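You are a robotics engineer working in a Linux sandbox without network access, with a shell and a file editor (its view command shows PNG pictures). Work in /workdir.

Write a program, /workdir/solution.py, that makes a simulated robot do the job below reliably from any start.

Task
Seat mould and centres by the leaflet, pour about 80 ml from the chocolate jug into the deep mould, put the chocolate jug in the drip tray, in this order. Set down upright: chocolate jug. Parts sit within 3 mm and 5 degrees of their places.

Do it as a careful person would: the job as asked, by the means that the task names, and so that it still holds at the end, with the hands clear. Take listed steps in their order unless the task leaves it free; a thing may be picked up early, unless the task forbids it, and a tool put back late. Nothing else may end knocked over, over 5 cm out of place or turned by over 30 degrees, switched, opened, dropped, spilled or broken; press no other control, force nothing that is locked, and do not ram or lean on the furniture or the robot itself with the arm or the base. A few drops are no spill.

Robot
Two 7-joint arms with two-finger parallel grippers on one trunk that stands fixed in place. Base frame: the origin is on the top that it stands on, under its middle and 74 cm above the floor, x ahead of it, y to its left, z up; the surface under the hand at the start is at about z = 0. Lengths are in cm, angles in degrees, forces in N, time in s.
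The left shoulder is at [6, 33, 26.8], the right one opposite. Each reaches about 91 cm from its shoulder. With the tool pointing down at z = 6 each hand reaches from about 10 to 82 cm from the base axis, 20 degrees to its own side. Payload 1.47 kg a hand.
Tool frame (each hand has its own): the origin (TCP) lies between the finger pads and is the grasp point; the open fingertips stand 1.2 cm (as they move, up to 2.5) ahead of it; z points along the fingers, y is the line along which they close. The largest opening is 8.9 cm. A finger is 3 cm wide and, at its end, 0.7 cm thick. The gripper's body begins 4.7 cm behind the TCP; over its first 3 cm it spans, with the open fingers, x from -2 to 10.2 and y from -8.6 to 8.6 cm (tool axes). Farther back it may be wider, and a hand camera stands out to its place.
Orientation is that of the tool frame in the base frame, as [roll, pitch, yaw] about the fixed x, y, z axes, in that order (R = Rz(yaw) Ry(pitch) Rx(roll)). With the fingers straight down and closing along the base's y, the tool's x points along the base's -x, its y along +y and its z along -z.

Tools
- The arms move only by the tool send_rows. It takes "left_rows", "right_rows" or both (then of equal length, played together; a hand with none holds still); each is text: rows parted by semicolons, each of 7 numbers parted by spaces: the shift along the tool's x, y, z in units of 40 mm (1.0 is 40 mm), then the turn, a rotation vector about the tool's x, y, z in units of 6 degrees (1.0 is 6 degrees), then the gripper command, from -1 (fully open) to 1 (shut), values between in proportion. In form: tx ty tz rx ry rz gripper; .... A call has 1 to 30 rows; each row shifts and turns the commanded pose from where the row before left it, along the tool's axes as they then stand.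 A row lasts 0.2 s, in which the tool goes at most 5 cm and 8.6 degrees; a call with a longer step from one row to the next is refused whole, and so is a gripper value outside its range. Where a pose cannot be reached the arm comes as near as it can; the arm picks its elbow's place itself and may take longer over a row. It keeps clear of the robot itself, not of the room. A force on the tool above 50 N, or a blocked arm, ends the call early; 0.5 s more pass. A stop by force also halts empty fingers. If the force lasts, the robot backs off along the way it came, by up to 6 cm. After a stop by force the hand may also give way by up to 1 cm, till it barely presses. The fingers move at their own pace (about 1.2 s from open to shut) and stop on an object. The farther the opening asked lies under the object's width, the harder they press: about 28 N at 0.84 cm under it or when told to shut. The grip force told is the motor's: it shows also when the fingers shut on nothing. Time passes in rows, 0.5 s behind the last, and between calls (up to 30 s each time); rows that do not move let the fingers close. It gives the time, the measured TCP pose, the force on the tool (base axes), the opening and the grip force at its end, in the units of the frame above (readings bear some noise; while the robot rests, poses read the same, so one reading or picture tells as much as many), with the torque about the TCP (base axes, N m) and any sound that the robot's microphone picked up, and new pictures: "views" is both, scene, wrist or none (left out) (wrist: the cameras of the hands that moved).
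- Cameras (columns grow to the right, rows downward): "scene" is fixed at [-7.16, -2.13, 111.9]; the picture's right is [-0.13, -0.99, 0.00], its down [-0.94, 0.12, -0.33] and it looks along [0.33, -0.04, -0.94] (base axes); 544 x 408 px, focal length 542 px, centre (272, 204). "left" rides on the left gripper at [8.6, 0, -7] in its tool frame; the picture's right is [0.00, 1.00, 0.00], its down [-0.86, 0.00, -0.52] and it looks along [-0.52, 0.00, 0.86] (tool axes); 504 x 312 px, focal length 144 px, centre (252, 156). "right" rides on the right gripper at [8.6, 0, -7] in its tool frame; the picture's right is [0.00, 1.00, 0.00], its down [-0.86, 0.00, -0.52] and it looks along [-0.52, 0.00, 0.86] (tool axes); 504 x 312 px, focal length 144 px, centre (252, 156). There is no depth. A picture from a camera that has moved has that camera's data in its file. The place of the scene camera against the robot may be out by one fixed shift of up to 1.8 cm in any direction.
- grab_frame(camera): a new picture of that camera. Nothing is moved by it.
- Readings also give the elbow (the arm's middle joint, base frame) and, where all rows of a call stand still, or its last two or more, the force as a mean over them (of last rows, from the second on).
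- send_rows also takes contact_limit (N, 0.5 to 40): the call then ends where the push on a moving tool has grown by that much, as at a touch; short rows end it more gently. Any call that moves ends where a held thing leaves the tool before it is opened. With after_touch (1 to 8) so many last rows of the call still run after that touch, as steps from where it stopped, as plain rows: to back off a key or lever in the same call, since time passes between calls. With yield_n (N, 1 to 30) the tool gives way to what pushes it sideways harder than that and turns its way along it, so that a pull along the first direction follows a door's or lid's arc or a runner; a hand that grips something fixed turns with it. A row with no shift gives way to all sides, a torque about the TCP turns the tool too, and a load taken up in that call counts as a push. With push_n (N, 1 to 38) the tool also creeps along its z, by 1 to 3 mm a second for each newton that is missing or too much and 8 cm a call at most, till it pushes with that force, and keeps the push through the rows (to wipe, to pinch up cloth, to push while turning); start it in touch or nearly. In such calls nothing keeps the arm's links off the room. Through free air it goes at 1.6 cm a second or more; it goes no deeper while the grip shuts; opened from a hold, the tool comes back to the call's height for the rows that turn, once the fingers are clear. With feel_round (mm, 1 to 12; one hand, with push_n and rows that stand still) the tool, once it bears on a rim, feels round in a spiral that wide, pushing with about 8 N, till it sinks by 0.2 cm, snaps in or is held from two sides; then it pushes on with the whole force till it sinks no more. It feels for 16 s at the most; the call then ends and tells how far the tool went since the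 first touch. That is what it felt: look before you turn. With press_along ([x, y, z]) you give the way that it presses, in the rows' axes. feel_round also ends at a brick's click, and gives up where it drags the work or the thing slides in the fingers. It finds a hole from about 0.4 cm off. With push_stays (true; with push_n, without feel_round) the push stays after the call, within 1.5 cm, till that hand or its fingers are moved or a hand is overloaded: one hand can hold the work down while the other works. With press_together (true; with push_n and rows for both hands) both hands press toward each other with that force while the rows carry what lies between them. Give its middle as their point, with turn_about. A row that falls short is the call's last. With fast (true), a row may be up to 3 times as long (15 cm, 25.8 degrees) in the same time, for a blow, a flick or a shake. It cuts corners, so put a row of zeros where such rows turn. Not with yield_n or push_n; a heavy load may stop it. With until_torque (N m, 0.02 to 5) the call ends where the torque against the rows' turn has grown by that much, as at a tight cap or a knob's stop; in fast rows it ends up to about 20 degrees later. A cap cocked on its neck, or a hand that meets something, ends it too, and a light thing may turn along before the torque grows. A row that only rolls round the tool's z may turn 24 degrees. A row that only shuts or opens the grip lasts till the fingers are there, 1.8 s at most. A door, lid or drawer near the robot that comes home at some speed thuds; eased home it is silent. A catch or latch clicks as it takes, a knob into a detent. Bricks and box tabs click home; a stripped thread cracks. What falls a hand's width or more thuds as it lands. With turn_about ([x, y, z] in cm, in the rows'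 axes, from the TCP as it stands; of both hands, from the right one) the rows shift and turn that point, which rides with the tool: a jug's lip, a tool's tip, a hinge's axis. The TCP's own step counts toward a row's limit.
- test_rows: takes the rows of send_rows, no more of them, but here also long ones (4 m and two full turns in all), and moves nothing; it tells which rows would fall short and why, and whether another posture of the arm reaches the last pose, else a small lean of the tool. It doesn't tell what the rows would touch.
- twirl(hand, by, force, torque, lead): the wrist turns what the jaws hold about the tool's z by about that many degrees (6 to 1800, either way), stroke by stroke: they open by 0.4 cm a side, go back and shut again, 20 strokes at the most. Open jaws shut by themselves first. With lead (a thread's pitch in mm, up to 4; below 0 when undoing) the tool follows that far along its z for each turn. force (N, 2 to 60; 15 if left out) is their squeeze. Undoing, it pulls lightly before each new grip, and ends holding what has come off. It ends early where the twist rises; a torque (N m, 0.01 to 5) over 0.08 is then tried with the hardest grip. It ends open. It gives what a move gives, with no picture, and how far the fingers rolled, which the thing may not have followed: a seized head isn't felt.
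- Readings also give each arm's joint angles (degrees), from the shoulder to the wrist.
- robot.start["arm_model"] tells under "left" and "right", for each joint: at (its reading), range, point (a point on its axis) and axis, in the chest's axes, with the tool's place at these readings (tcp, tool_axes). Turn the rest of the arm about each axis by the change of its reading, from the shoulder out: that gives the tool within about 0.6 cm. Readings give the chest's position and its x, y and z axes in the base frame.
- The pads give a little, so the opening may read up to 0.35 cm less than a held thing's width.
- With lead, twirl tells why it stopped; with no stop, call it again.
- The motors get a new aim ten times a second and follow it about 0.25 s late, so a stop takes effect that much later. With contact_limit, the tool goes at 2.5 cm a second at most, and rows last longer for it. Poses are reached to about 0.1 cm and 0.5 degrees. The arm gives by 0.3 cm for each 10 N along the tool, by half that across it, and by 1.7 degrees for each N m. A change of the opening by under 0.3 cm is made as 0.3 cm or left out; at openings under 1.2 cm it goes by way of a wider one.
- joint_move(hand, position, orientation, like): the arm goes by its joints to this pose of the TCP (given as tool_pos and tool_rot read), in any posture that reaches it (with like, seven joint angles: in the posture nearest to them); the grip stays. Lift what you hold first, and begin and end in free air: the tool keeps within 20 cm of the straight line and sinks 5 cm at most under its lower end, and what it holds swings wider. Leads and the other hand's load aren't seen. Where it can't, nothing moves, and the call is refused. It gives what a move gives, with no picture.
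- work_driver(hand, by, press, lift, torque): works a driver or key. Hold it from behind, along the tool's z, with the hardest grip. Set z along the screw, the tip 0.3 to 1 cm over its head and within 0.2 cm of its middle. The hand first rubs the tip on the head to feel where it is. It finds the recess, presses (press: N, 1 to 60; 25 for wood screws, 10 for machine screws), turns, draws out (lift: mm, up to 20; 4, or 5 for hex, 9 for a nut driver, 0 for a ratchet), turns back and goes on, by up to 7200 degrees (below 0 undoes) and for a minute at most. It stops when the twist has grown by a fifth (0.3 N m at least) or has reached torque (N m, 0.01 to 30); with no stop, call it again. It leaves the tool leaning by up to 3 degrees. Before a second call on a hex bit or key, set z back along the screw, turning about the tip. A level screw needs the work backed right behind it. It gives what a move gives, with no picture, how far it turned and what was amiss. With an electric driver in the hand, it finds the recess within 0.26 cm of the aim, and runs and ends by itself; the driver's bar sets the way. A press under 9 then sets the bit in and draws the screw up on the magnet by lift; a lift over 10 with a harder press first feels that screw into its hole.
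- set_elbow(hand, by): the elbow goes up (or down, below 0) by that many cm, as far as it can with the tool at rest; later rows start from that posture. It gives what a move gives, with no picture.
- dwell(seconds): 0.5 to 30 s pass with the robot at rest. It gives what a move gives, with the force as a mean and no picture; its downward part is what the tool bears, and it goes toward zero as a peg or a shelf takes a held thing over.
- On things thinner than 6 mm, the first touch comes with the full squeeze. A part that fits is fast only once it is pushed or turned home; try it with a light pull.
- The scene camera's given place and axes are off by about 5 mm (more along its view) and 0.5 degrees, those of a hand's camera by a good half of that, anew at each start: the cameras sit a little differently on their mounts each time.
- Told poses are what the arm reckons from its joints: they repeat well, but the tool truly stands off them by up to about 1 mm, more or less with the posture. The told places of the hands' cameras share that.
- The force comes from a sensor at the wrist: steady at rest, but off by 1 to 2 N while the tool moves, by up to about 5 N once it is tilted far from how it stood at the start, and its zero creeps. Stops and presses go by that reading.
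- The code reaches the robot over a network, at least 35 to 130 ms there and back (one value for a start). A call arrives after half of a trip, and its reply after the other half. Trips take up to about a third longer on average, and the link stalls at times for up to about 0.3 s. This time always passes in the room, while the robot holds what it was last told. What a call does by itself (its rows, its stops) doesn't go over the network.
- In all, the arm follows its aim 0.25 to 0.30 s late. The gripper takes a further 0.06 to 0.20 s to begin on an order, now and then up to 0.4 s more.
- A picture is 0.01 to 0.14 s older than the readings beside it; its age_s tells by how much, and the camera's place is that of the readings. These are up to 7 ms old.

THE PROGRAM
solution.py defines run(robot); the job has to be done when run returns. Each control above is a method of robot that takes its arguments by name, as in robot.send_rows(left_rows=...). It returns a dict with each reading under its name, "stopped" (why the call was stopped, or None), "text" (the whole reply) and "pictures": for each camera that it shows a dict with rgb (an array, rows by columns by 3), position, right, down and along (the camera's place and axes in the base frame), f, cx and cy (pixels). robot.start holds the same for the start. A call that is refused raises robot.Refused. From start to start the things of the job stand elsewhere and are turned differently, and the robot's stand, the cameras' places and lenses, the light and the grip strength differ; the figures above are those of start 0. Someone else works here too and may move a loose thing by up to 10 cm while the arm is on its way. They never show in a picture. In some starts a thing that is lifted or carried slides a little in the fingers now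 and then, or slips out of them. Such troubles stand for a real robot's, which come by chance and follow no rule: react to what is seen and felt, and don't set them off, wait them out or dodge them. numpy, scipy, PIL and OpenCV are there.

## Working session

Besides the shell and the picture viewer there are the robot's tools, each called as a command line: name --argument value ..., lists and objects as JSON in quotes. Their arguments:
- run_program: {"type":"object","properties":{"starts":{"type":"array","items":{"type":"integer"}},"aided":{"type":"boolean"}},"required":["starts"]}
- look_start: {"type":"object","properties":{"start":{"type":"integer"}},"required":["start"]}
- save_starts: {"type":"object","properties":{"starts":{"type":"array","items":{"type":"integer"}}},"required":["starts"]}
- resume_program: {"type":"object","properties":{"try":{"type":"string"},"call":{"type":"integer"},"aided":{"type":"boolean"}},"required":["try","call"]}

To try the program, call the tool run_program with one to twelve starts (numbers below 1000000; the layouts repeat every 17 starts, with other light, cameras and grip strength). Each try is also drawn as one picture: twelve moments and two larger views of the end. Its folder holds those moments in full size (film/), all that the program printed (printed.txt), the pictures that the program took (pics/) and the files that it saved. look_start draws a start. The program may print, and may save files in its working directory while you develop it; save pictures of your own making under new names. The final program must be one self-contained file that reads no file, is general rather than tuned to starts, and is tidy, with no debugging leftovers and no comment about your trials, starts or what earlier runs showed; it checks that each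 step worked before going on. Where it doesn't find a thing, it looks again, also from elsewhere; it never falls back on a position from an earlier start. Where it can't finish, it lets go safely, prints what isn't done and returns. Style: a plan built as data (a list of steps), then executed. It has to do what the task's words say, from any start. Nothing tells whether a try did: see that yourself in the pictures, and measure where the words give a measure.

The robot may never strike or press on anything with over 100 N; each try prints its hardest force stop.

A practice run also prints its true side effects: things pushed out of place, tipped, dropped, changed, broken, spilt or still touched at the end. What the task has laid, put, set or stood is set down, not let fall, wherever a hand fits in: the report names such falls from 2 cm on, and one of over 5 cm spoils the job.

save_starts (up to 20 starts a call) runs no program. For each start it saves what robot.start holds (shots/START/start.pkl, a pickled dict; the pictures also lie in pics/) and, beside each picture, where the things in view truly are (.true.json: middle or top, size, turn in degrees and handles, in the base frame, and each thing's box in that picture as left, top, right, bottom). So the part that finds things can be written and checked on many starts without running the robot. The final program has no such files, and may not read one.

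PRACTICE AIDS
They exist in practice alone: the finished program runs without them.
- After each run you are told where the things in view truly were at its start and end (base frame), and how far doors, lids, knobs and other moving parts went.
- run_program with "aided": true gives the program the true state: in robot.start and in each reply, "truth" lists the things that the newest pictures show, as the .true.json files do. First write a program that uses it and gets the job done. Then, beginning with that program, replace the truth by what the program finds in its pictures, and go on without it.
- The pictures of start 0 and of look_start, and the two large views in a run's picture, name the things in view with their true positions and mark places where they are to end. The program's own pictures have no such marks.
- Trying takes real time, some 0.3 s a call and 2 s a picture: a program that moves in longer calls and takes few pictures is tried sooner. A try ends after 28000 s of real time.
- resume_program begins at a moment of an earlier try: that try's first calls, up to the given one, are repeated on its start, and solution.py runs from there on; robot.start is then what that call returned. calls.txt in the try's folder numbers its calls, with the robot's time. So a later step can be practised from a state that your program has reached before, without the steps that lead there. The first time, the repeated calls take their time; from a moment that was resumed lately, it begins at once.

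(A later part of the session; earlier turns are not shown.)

```bash
cd /workdir && sed -n 1780,2130p solution.py
```

```text
def aloft(arm, pose):
    """The pose straight above another in which the load is at carrying height."""
    height = JUG_CARRYING_HEIGHT if arm.has_jug else CARRYING_HEIGHT
    return pose.raised(max(height - underside(arm.held, pose.frame @ arm.hold), 1.5))


def check_grip(arm):
    if not arm.is_gripping():
        raise Setback(f"the {arm.held.name} is not in the {arm.hand} hand")


def lift(arm):
    arm.line(aloft(arm, arm.pose), GENTLE)
    check_grip(arm)


def bring(arm, pose):
    """Takes the load to carrying height above a pose."""
    arm.go(aloft(arm, pose), [pose], STEADY if arm.held.name in LOOKS else GENTLE)
    check_grip(arm)


def lower(arm, pose, force=4.0, leeway=0.8):
    """Lowers the load until it is borne, which has to be at about that pose."""
    light, height = arm.held.name in LOOKS, pose.frame.out(arm.hold.pos)[2]
    touched = arm.feel(pose.raised(-0.03 if light else -0.6), force)
    if arm.has_jug:
        arm.measure_jug()
    if arm.held.frame.pos[2] > height + leeway or not (touched or light):
        raise Setback(f"the {arm.held.name} did not come to rest where it should")


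def set_down(arm, pose):
    bring(arm, pose)
    lower(arm, pose, leeway=0.5 if arm.has_jug else 0.8)
    arm.let_go(OPENINGS[arm.held.name])
    arm.withdraw()


def resting_poses(bench, arm, thing, hold, pitch, clearance, twists):
    """A few poses in which a hand could set a thing down on a handy free place, the nearest first."""
    places = [place for place in bench.free_places(thing.frame.pos, clearance, thing)
              if 32 < apart(place, arm.model.shoulder) < 62]
    poses = (pose_with(hold.pos, place, arm.azimuth(place) + twist, pitch)
             for place, twist in itertools.product(places[:90:3], twists))
    poses = (pose.raised(-underside(thing, pose.frame @ hold)) for pose in poses)
    opening = OPENINGS[thing.name]
    roomy = (pose for pose in poses if arm.room([pose.frame], opening, (thing, TABLE)) > TRAVEL_ROOM)
    return list(itertools.islice((pose for pose in roomy if arm.toil(pose, opening, (thing,)) < 2.8), 16))


def handiest(bench, arm, poses):
    """The first of some poses to which the load can be carried without going high; untried ones come first."""
    poses = sorted(poses, key=lambda pose: bench.uses(arm, pose))
    low = (pose for ceiling in (12, 16) for pose in poses if arm.row_way(aloft(arm, pose), [pose], ceiling))
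    best = next(low, poses[0])
    bench.note_choice(arm, best)
    return best


def put_back(bench, arm):
    """Sets the load down where it came from; the jug rather right where it is, or else on a free place near by."""
    thing, poses = arm.held, []
    if arm.has_jug:
        arm.measure_jug()
        below = holding_at(Frame.level(at_height(thing.frame.pos, 0), thing.frame.yaw), arm.hold)
        if arm.room([below.frame], touching=(TABLE,)) > 1.2 and arm.toil(below, FULL_OPENING, (thing,), 0.3) < np.inf:
            poses.append(below)
        poses += resting_poses(bench, arm, thing, arm.hold, below.pitch, 7.5, (arm.twist(below), 0))
    arm.withdraw()
    set_down(arm, handiest(bench, arm, [*poses, holding_at(arm.origin, arm.hold)]))


def recover(bench):
    """After a setback: puts what is still held back where it came from and frees the hands."""
    for arm in bench.arms:
        thing = arm.held
        for _ in range(3):
            if arm.held and arm.is_gripping():
                with suppress(Setback):
                    put_back(bench, arm)
        if arm.held and arm.is_gripping():
            with suppress(Setback):
                arm.feel(arm.pose.raised(-underside(thing, thing.frame) - 0.3), 3.0)
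        with suppress(Setback):
            if arm.held:
                arm.let_go(OPENINGS[thing.name])
                rest = bench.floor(thing.frame.pos) + 1 if thing.name in LOOKS else 0.0
                thing.frame = Frame.level(at_height(thing.frame.pos, rest), thing.frame.yaw)
            arm.withdraw()


# ---------------------------------------------------------------- the mould


def mould_grip(mould, turned, pitch):
    """Astride the two long dividers, just short of the middle, with the fingertips on the cavities' floor."""
    heading, slant = mould.yaw + turned, np.radians(pitch)
    height = CAVITY.low + 0.55 * np.cos(slant) + FINGER_WIDTH / 2 * np.sin(slant)
    place = mould.out(height * Z - 2.15 * toward(turned))
    return pose_with((0, 0, fingertip(OPENINGS["mould"]) - 0.55), place, heading, pitch)


def mould_seat(bench, turned):
    return bench["carrier"].frame @ SEATED @ Frame.level(np.zeros(3), turned)


def mould_is_seated(bench, view):
    mould = bench["mould"]
    if not bench.measure(bench["carrier"], [view]):
        return False
    off = mould_seat(bench, 0).inverse() @ mould.frame
    if apart(off.pos, (0, 0)) > 0.22 or abs(off.pos[2]) > 0.35 or abs(wrap(off.yaw, 180)) > 2 or off.tilt > 2:
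        return False
    mould.frame = Frame.level(at_height(mould.frame.pos, CARRIER.high), mould.frame.yaw)
    return True


def mould_ways(bench):
    mould = bench["mould"]
    touching = (mould, bench["carrier"], bench["rest"], TABLE)
    for arm, turned, pitch in itertools.product(bench.arms, (0, 180), (0, 10, 20)):
        grip = mould_grip(mould.frame, turned, pitch)
        toil = arm.toil(grip, OPENINGS["mould"], touching) + pitch / 12
        for seat_turned in (0, 180) if toil < np.inf else ():
            goal = mould_grip(mould_seat(bench, seat_turned), turned, pitch)
            twisting = abs(arm.twist(goal) - arm.twist(grip)) / 100
            yield toil + arm.toil(goal, OPENINGS["mould"], touching) + twisting, arm, grip, turned, seat_turned


def measure_hold(bench, arm):
    """Looks how the mould sits in the hand."""
    if not bench.measure(arm.held, [arm.look()], FREE, (14, 8, 5, 3, 2)):
        raise Setback("the mould does not sit in the hand as it should")
    arm.take(arm.held)


def seat_mould(bench):
    mould = bench["mould"]
    if mould_is_seated(bench, bench.locate("mould")):
        return
    bench.locate("carrier", 26)
    way = bench.choose(mould_ways(bench))
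    if not way:
        raise Setback("the mould is out of reach")
    arm, grip, turned, seat_turned = way
    arm.grip(OPENINGS["mould"])
    arm.go(grip.raised(HOVER + 1), [grip])
    bench.check_place("mould", arm.look())
    grip = mould_grip(mould.frame, turned, grip.pitch)
    if not arm.feel(grip.raised(-0.5), 3.0, 2.4) or arm.frame.pos[2] > grip.pos[2] + 0.5:
        raise Setback("the fingers did not find the cavities' floor")
    arm.rise(0.22, CREEP)
    arm.grip(0.0)
    arm.take(mould)
    lift(arm)
    measure_hold(bench, arm)

    seat_frame = mould_seat(bench, seat_turned)
    bring(arm, holding_at(seat_frame, arm.hold))
    measure_hold(bench, arm)
    lower(arm, holding_at(seat_frame, arm.hold), 7.0, 1.1)
    arm.let_go(OPENINGS["mould"])
    arm.rise(HOVER, GENTLE)
    if not mould_is_seated(bench, bench.locate("mould")):
        raise Setback("the mould does not sit squarely on the carrier")


# ---------------------------------------------------------------- the centres

PINCHES = {"marshmallow": 1.97, "marzipan": 1.93, "biscuit": 1.92}  # openings that hold a centre and leave no dent
RELEASE = 2.7  # an opening that just frees a centre
TIPS = fingertip(2.0)
HELD_STANDING = np.array([0.0, 0.0, TIPS + 0.3])  # held by its top, so that the fingers stay above the dividers
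SEAT_TOLERANCE, SEAT_SUPPORT = 0.16, 0.6


def seat_miss(bench, centre, cavity):
    """How far a centre is from its place; infinite unless it stands."""
    miss = length(bench["mould"].frame.into(centre.frame.pos) - seat(cavity))
    return miss if centre.frame.tilt < 3 else np.inf


def deliveries(bench, centre, cavity):
    """Ways of taking a standing centre straight to its cavity."""
    mould = bench["mould"]
    for arm in bench.arms:
        goals = []
        for turned in (90, 270, 0, 180):
            goal = pose_with(HELD_STANDING, mould.frame.out(seat(cavity)), mould.frame.yaw + turned)
            toil = arm.toil(goal, RELEASE, (centre, mould, bench["carrier"])) + 2.0 * (turned % 180 == 0)
            goals.append((toil, arm.twist(goal), turned))
        for turned in range(0, 360, 15) if min(goals)[0] < np.inf else ():
            grip = pose_with(HELD_STANDING, centre.frame.pos, mould.frame.yaw + turned)
            onward, seat_turned = min((toil + abs(twist - arm.twist(grip)) / 200, way) for toil, twist, way in goals)
            toil = arm.toil(grip, RELEASE, (centre,))
            yield toil + onward + 0.4 * (arm is not bench.active), arm, grip, seat_turned


def pinch(bench, arm, centre):
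    """Closes the fingers on a centre no farther than it takes to hold it."""
    for opening in np.arange(PINCHES[centre.name], 1.66, -0.05):
        arm.grip(opening)
        bench.dwell(0.5)
        if arm.squeeze() > 0.42:
            middle = arm.frame.out(arm.frame.into(centre.frame.pos) * (1, 0, 1))
            centre.frame = replace(centre.frame, pos=middle)
            arm.take(centre)
            return
        arm.grip(RELEASE)
    raise Setback(f"the {centre.name} centre is not between the fingers")


def pick_centre(bench, arm, centre, grip):
    """Grips a centre, looking before and after, and lifts it."""
    wide = OPENINGS[centre.name]
    arm.grip(wide if arm.room(frames_of([grip, grip.raised(1.5)]), wide, (centre,)) > 0.3 else RELEASE)
    arm.go(grip.raised(HOVER), [grip])
    found = bench.refit(centre, [arm.look()])
    shift = found.frame.pos - centre.frame.pos
    if found.support < 0.4 or length(shift) > 0.5:
        raise Setback(f"the {centre.name} centre is no longer where it was")
    centre.frame = found.frame
    if arm.feel(grip.moved(shift), 3.0):
        raise Setback(f"a finger met something by the {centre.name} centre")
    see_centre_in_hand(bench, arm, centre)
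    pinch(bench, arm, centre)
    lift(arm)


def see_centre_in_hand(bench, arm, centre):
    """Checks that a centre is between the fingers where it is thought to be, and returns the view."""
    view = arm.look()
    found = bench.refit(centre, [view])
    if found.support < 0.25 or abs((found.frame.pos - centre.frame.pos) @ arm.frame.rot[:, 0]) > 0.35:
        raise Setback(f"the {centre.name} centre is not where it should be between the fingers")
    return view


def deliver(bench, centre, cavity, arm, grip, turned):
    """Sets a standing centre into its cavity and measures where it stands there."""
    mould = bench["mould"]

    def goal():
        return pose_with(arm.hold.pos, mould.frame.out(seat(cavity)), mould.frame.yaw + turned)

    pick_centre(bench, arm, centre, grip)
    bring(arm, goal())
    check_mould(bench, see_centre_in_hand(bench, arm, centre))
    if arm.feel(goal().raised(0.35), 3.0, 1.2):
        raise Setback(f"the {centre.name} centre met something above its cavity")
    arm.settle(goal().raised(0.35))
    lower(arm, goal(), 3.0)
    arm.let_go(RELEASE)
    arm.rise(HOVER, GENTLE)
    view = arm.look()
    check_mould(bench, view)
    centre.frame = Frame.level(at_height(centre.frame.pos, mould.frame.out(seat(cavity))[2]), 0)
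    found = bench.refit(centre, [view])
    if found.support < SEAT_SUPPORT:
        raise Setback(f"the {centre.name} centre does not stand in its cavity")
    centre.frame = found.frame


def check_mould(bench, view):
    bench.mould_in_doubt = True
    bench.check_place("mould", view, reaches=(4, 2))
    bench.mould_in_doubt = False


def restaging_grips(centre):
    """Grips (cost, pose, pitch) after which a centre, set down at that pitch, stands or else lies as before."""
    axis, lean = centre.frame.rot[:, 2], centre.frame.tilt

    def grip(heading, pitch, depth, slide=0.0):
        return pose_with((slide, 0, TIPS - depth), centre.frame.pos, heading, pitch)

    if lean < 60:
        for heading in range(0, 360, 15) if lean < 3 else (bearing(axis), bearing(axis) + 180):
            righting = np.degrees(np.arctan2(axis @ toward(heading), axis[2]))
            for pitch, depth in itertools.product((0, -12, 12, -24, 24, 36), (0.2, -0.3)):
                yield abs(pitch) / 30 - depth, grip(heading, pitch, depth), np.clip(pitch + righting, -20, 60)
    if lean >= 60:
        for heading in (bearing(axis), bearing(axis) + 180):
            rise = wrap(np.degrees(np.arctan2(axis[2], axis @ toward(heading))), 180)
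            for pitch, depth in ((-10, 0.55), (-10, 0.35), (0, 0.55)):
                upright = pitch + 90 - rise
                if upright < 92:
                    yield upright / 90 - depth, grip(heading, pitch, depth, -0.6), min(upright, 66)
    if lean >= 3:
        for turned, pitch, depth in itertools.product(range(0, 360, 90), (0, -15, 15), (0.5, 0.0, -0.35)):
            if turned % 180 or depth > 0 or lean < 60:
                yield 5 + abs(pitch) / 20 - depth, grip(bearing(axis) + turned, pitch, depth), pitch


def restage(bench, centre):
    """Moves a centre that cannot be delivered as it is to a free place, and stands it up if the grip allows."""
    ways = [(cost + arm.toil(grip, RELEASE, (centre,)), arm, grip, pitch)
            for cost, grip, pitch in restaging_grips(centre) for arm in bench.arms]
    for _ in range(12):
        way = bench.choose(ways)
        if not way:
            break
        arm, grip, pitch = way
        hold = grip.frame.inverse() @ centre.frame
        goals = resting_poses(bench, arm, centre, hold, pitch, 4.5, (0, 25, -25))
        if goals:
            pick_centre(bench, arm, centre, grip)
            set_down(arm, handiest(bench, arm, goals))
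            return
        ways = [way for way in ways if way[1] is not arm or way[3] != pitch]
    raise Setback(f"the {centre.name} centre cannot be gripped where it is")


def seat_centre(bench, kind, cavity):
    if bench.mould_in_doubt:
        refind_mould(bench)
    centre = bench.loose_centre(kind)
    bench.study(centre)
    for _ in range(6):
        way = centre.frame.tilt < 3 and bench.choose(deliveries(bench, centre, cavity))
        if way:
            deliver(bench, centre, cavity, *way)
        else:
            restage(bench, centre)
            bench.study(centre)
        if seat_miss(bench, centre, cavity) < SEAT_TOLERANCE:
            bench.seated[cavity] = centre
            return
    raise Setback(f"the {kind} centre does not come to stand in its place")


def refind_mould(bench):
    """Finds the mould anew, with the centres that are in it."""
    mould = bench["mould"]
    view = bench.locate("mould")
    if not (mould_is_seated(bench, view) or mould_is_seated(bench, bench.locate("carrier", 26))):
        seat_mould(bench)
    for cavity, centre in bench.seated.items():
        centre.frame = Frame.level(mould.frame.out(seat(cavity)), 0)
    bench.mould_in_doubt = False


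def check_centres(bench):
    """Looks at the filled mould from two sides and seats again any centre that has left its place."""
    refind_mould(bench)
    mould = bench["mould"]
    views = [bench.observe(mould.frame.pos + 2 * Z, 18, mould.frame.yaw + turned, 25) for turned in (90, 270)]
    if not bench.measure(mould, views):
        raise Setback("the mould cannot be made out")
    astray = []
```

```bash
cd /workdir && sed -n 2130,2440p solution.py
```

```text
    astray = []
    for cavity, kind in bench.recipe:
        centre = bench.seated.get(cavity)
        found = centre and bench.refit(centre, views)
        stands = found and found.support > SEAT_SUPPORT
        if stands:
            centre.frame = found.frame
        if not stands or seat_miss(bench, centre, cavity) > SEAT_TOLERANCE + 0.07:
            astray.append((cavity, kind))
    for cavity, kind in astray:
        bench.seated.pop(cavity, None)
        seat_centre(bench, kind, cavity)
    if astray:
        raise Setback("some centres had to be seated again")


# ---------------------------------------------------------------- the jug

GRIP_HEIGHT, JUG_HOVER = 6.5, 7.0
LIP = np.array([2.82 + SPOUT_LENGTH, 0.0, JUG.high])
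MOST_TILT = 89.9
JUG_AREA = np.pi * JUG_BORE ** 2
CLINGING = 14.5  # what stays in a tilted jug beyond the level of its lip
TRAY_LEEWAY = Prism(5.0, 3.0, -1.0, 1.0, 0.8)  # where on the tray's floor the jug's axis may stand
ANY_SLANT = tuple(itertools.product((0, 180, 30, -30, 150, 210), (0, 20, 35)))  # turn and pitch of grips
POURING_SLANTS = ((0, 25), (0, 35), (0, 45), (0, 55))
ROUNDABOUT = 20.0  # the cost of a way on which the jug would have to swing high


def kept_at(tilt):
    """How much chocolate stays in the jug at a tilt."""
    across = np.linspace(-JUG_BORE, JUG_BORE, 200)
    depths = np.maximum(JUG.high - JUG_FLOOR - (JUG_BORE - across) * np.tan(np.radians(tilt)), 0)
    return CLINGING + np.trapezoid(2 * depths * np.sqrt(JUG_BORE ** 2 - across ** 2), across)


def tilt_keeping(amount):
    return brentq(lambda tilt: kept_at(tilt) - amount, 1, MOST_TILT) if amount > kept_at(MOST_TILT) else MOST_TILT


def jug_grip(jug, turned, pitch):
    return Pose(jug.out(GRIP_HEIGHT * Z), jug.yaw + turned, pitch)


def pouring_poses(bench, hold, heading, tilts=(0, 10, 25, 40, 65, MOST_TILT)):
    """Poses that tilt the jug from beside the carrier, its lip coming over the middle as low as the centres allow."""
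    carrier, spheres, poses = bench["carrier"].frame, hand_spheres(2 * JUG.corner), []
    aside = brentq(lambda by: flat_distance([CARRIER], -by * toward(heading - carrier.yaw)) - 4.5, 0, 30) - LIP[0]
    for tilt in tilts:
        rot = turn(Z, heading) @ turn(Y, tilt)
        jug = Frame(carrier.pos - aside * ramp(tilt, 40, 10) * toward(heading) - rot @ LIP, rot)
        pose = holding_at(jug, hold)
        lowest = min(underside(bench["jug"], jug), (pose.frame.out(spheres[:, :3])[:, 2] - spheres[:, 3]).min())
        poses.append(pose.raised(CARRYING_HEIGHT - lowest))
    return poses


def cheapest_first(bench, arm, hold, ways):
    """Sorts the (cost, poses) that can be done, counting how far the wrist has to turn to get there."""
    twist = arm.twist(holding_at(bench["jug"].frame, hold))
    ways = ((cost + abs(arm.twist(poses[0]) - twist) / 200, poses) for cost, poses in ways if cost < np.inf)
    return sorted(ways, key=lambda way: way[0])


def tray_ways(bench, arm, hold):
    """The (cost, poses) of standing the jug in the tray."""
    tray, ways = bench["tray"].frame, []
    outward = arm.azimuth(tray.pos)
    for twist, short in itertools.product(range(-150, 151, 30), (0, 1.0, 1.8, 2.5, 3.2)):
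        heading = outward + twist
        axis = tray.pos + 0.9 * toward(heading) - short * toward(outward)
        if TRAY_LEEWAY.distance(tray.into(axis)) < 0:
            pose = holding_at(Frame.level(at_height(axis, TRAY_FLOOR), heading), hold)
            ways.append((arm.toil(pose, FULL_OPENING, (bench["jug"],), 0.5) + short / 2,
                         [pose.raised(JUG_CARRYING_HEIGHT - TRAY_FLOOR), pose]))
    return cheapest_first(bench, arm, hold, ways)


def pouring_ways(bench, arm, hold):
    """The (cost, poses) of tilting the jug, which had best begin above the bare table and go on to the tray."""
    jug, ways = bench["jug"], []
    later = min([4.0] + [cost for cost, _ in tray_ways(bench, arm, hold)])
    for twist in range(-120, 121, 20):
        poses = pouring_poses(bench, hold, arm.azimuth(bench["carrier"].frame.pos) + twist)
        below = at_height(poses[0].frame.out(hold.pos), 0.5)
        if (arm.room(frames_of(poses), 2 * JUG.corner, (jug,)) > 0.8 and bench.inland(below) > 4
                and arm.posture_for(poses[0], poses[1:]) is not None):
            crowding = ramp(bench.gaps(below, (TABLE, jug)), 4.5, 2.5)
            ways.append((arm.effort(poses[0], poses[-1]) + crowding + later, poses))
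    return cheapest_first(bench, arm, hold, ways)


def plain_way(arm, grip, ways):
    """The cheapest of some (cost, poses) to which rows lead straight on from a grip, with the poses on the way."""
    for cost, poses in ways[:10]:
        lifted = replace(grip, pos=at_height(grip.pos, poses[0].pos[2]))
        onward = [lifted, *paced(arm.sweep(lifted, poses[0]), STEADY), *poses[1:]]
        posture = arm.posture_for(grip.raised(JUG_HOVER), [grip, *onward])
        if posture is not None and arm.model.strain(posture) < MOST_EFFORT:
            return cost, onward
    return ROUNDABOUT + min((cost for cost, _ in ways), default=np.inf), []


def grip_jug(bench, arm, grip, turned, onward=()):
    """Grips the jug round its body, looking before and after, and lifts it."""
    jug = bench["jug"]
    arm.grip(FULL_OPENING)
    arm.go(grip.raised(JUG_HOVER), [grip, *onward])
    for _ in range(2):
        bench.check_place("jug", arm.look(), SHIFTS, 1.0)
        if arm.feel(jug_grip(jug.frame, turned, grip.pitch), 3.0, 0.5):
            raise Setback("a finger met something by the jug")
    arm.grip(0.0)
    arm.take(jug)
    check_grip(arm)
    arm.measure_jug()
    lift(arm)


def jug_grips(bench, slants):
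    """Every (cost, arm, grip, turned) by which the jug can be gripped at one of some (turned, pitch)."""
    for arm, (turned, pitch) in itertools.product(bench.arms, slants):
        grip = jug_grip(bench["jug"].frame, turned, pitch)
        toil = arm.toil(grip, FULL_OPENING, (), 0.3) + arm.effort(grip.raised(JUG_HOVER)) / 4
        if toil < np.inf:
            yield toil, arm, grip, turned


def turn_jug(bench):
    """Stands the jug on a free place with its handle toward the arm, if it can."""
    jug = bench["jug"]
    ways = list(jug_grips(bench, ANY_SLANT))
    for arm, grip, turned in filter(None, (bench.choose(ways) for _ in ways)):
        hold = grip.frame.inverse() @ jug.frame
        goals = resting_poses(bench, arm, jug, hold, grip.pitch, 7.5, turned + np.array([0, 30, -30]))
        if goals:
            grip_jug(bench, arm, grip, turned)
            set_down(arm, handiest(bench, arm, goals))
            return


def take_jug(bench, slants, ways):
    """Picks the jug up so that it has a plain way on, of ways(bench, arm, hold); turns it first if there is none."""
    for dearest in (ROUNDABOUT, np.inf, np.inf):
        bench.locate("jug", 16)
        options = []
        for toil, arm, grip, turned in jug_grips(bench, slants):
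            cost, onward = plain_way(arm, grip, ways(bench, arm, grip.frame.inverse() @ bench["jug"].frame))
            options.append((toil + cost + abs(grip.pitch - 45) / 30, arm, grip, turned, onward))
        option = bench.choose(option for option in options if option[0] < dearest)
        if option:
            grip_jug(bench, *option)
            return option[0]
        turn_jug(bench)
    raise Setback("there is no fit grip on the jug")


def carry_jug(arm, ways):
    """Brings the jug to the first pose of one of some (cost, poses), for choice by a low way; returns those poses."""
    low_ways = (way for ceiling in (12, 16) for way in ways[:12] if arm.row_way(way[1][0], way[1][1:], ceiling))
    for _, poses in itertools.islice(itertools.chain(low_ways, ways), 8):
        with suppress(Blocked):
            arm.go(poses[0], poses[1:])
            return poses
    raise Setback("there is no way on for the jug")


def contents(view, jug):
    """How much chocolate a view shows in a jug that is upright at about a frame; nan if it shows none."""
    found = slid_jug(view, jug)
    level = chocolate_level(view, found.frame) if found.support > LEAST_SUPPORT["jug"] else None
    return np.nan if level is None else JUG_AREA * (level - JUG_FLOOR)


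def gauge(bench):
    """How much chocolate is in the standing jug, from two looks into it that agree."""
    bench.locate("jug", 16)
    jug, amounts = bench["jug"].frame, []
    for distance, pitch in ((11, 10), (10.5, 2), (12, 18), (14, 10)):
        amount = contents(bench.observe(jug.out(JUG.high * Z), distance, pitch=pitch), jug)
        for other in amounts:
            if abs(amount - other) < 8:
                return (amount + other) / 2
        amounts.append(amount)
    raise Setback("the level in the jug cannot be made out")


def tip_jug(bench, arm, onset, tilt):
    """Tilts the jug, slowly from where it is about to run, lets it run dry and drip off, and rights it."""
    bench.check_place("carrier", arm.look())
    rising, running = (pouring_poses(bench, arm.hold, arm.held.frame.yaw, np.linspace(a, b, 12))
                       for a, b in ((0, onset), (onset, tilt)))
    arm.line(rising[0], GENTLE)
    try:
        arm.escort(as_path(rising))
        arm.follow(as_path(running), SLOW)
        bench.dwell(12.0)
        arm.follow(as_path(running[::-1]), GENTLE)
        bench.dwell(2.0)
        arm.escort(as_path(rising[::-1]))
    except Setback:
        arm.rise(max(CARRYING_HEIGHT + 1 - underside(arm.held, arm.held.frame), 0), GENTLE)
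        arm.line(rising[0].raised(max(CARRYING_HEIGHT - underside(arm.held, rising[0].frame @ arm.hold), 0)), GENTLE)
        raise


def pour(bench, amount, leeway):
    """Tilts the jug just so far that the rest stays in, unless all but some leeway of the amount has run out."""
    fill = gauge(bench)
    if bench.first_fill is None and fill < amount:
        raise Setback("the jug seems to hold too little")
    bench.first_fill = bench.first_fill or fill
    rest, untouched = max(bench.first_fill - amount, CLINGING), fill > bench.first_fill - 8
    if fill < rest + leeway:
        print(f"About {bench.first_fill - fill:.0f} of {bench.first_fill:.0f} ml are poured.")
        return
    if untouched and bench.mould_in_doubt:
        refind_mould(bench)
    bench.locate("carrier", 26)
    bench.locate("tray", 20)
    arm = take_jug(bench, POURING_SLANTS, pouring_ways)
    carry_jug(arm, pouring_ways(bench, arm, arm.hold))
    if untouched:
        check_mould(bench, arm.look())
    tip_jug(bench, arm, tilt_keeping(bench.first_fill) - 8, tilt_keeping(rest))
    bench.dwell(3.0)
    if not contents(arm.look().past_fingers(), arm.held.frame) < rest + 28:
        raise Setback("the picture does not show that enough has run out of the jug")


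def jug_is_in_tray(bench):
    jug, tray = bench["jug"], bench["tray"]
    return (bench.measure(tray, [bench.locate("jug", 16)])
            and TRAY_LEEWAY.distance(tray.frame.into(at_height(jug.frame.pos, 0))) < 0.5)


def stand_jug_in_tray(bench):
    arm = next((arm for arm in bench.arms if arm.held), None)
    if arm and plain_way(arm, arm.pose, tray_ways(bench, arm, arm.hold))[0] > ROUNDABOUT:
        put_back(bench, arm)
    if not (arm and arm.held):
        if jug_is_in_tray(bench):
            return
        bench.locate("tray", 20)
        arm = take_jug(bench, ANY_SLANT + POURING_SLANTS, tray_ways)
    set_down(arm, carry_jug(arm, tray_ways(bench, arm, arm.hold))[-1])
    if not jug_is_in_tray(bench):
        raise Setback("the jug does not stand in the tray")


# ---------------------------------------------------------------- the plan

AMOUNT = 80.0


@dataclass(frozen=True)
class Step:
    text: str
    action: object
    arguments: tuple = ()
    attempts: int = 4


def clear_hands(bench):
    for arm in bench.arms:
        arm.withdraw()
        arm.go_home()


def preparation(bench):
    return [Step("find the things on the table", survey),
            *(Step(f"check the {arm.hand} camera", calibrate_camera, (arm,)) for arm in bench.arms),
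            Step("read the leaflet", study_leaflet)]


def job(bench):
    return [Step("seat the mould on the carrier", seat_mould, attempts=6),
            *(Step(f"seat a {kind} centre in row {row + 1}, place {column + 1}", seat_centre, (kind, (row, column)), 20)
              for (row, column), kind in bench.recipe),
            Step("check that all centres are seated", check_centres, attempts=12),
            Step(f"pour {AMOUNT:.0f} ml into the mould", pour, (AMOUNT, 6.0), 10),
            Step("stand the jug in the drip tray", stand_jug_in_tray, attempts=10),
            Step("check the amount and top it up if need be", pour, (AMOUNT, 9.0), 6),
            Step("check that the jug is in the drip tray", stand_jug_in_tray, attempts=10)]


def carry_out(bench, step):
    """Tries a step, freeing the hands after each setback, and returns whether it worked."""
    for _ in range(step.attempts):
        try:
            step.action(bench, *step.arguments)
            return True
        except (Setback, ValueError, LookupError) as setback:  # the last two where a picture gives nothing to go by
            print(f"{step.text}: {setback}")
            if isinstance(setback, Blocked):
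                bench.rule_out_last_choice()
            recover(bench)
    return False


def execute(bench, plan):
    """Carries out steps in their order and returns those that are left undone."""
    return list(itertools.dropwhile(lambda step: carry_out(bench, step), plan))


def run(robot):
    bench = Bench(robot)
    undone = execute(bench, preparation(bench))
    undone = undone + job(bench) if undone else execute(bench, job(bench))
    undone += execute(bench, [Step("take the hands clear", clear_hands)])
    print("Not done: " + "; ".join(step.text for step in undone) if undone else "All done.")
```

```bash
cd /workdir && cp solution.py final_063.py && md5sum solution.py
```

```text
72ed42cf7f307bfc0ceeb566427cc7db  solution.py
```

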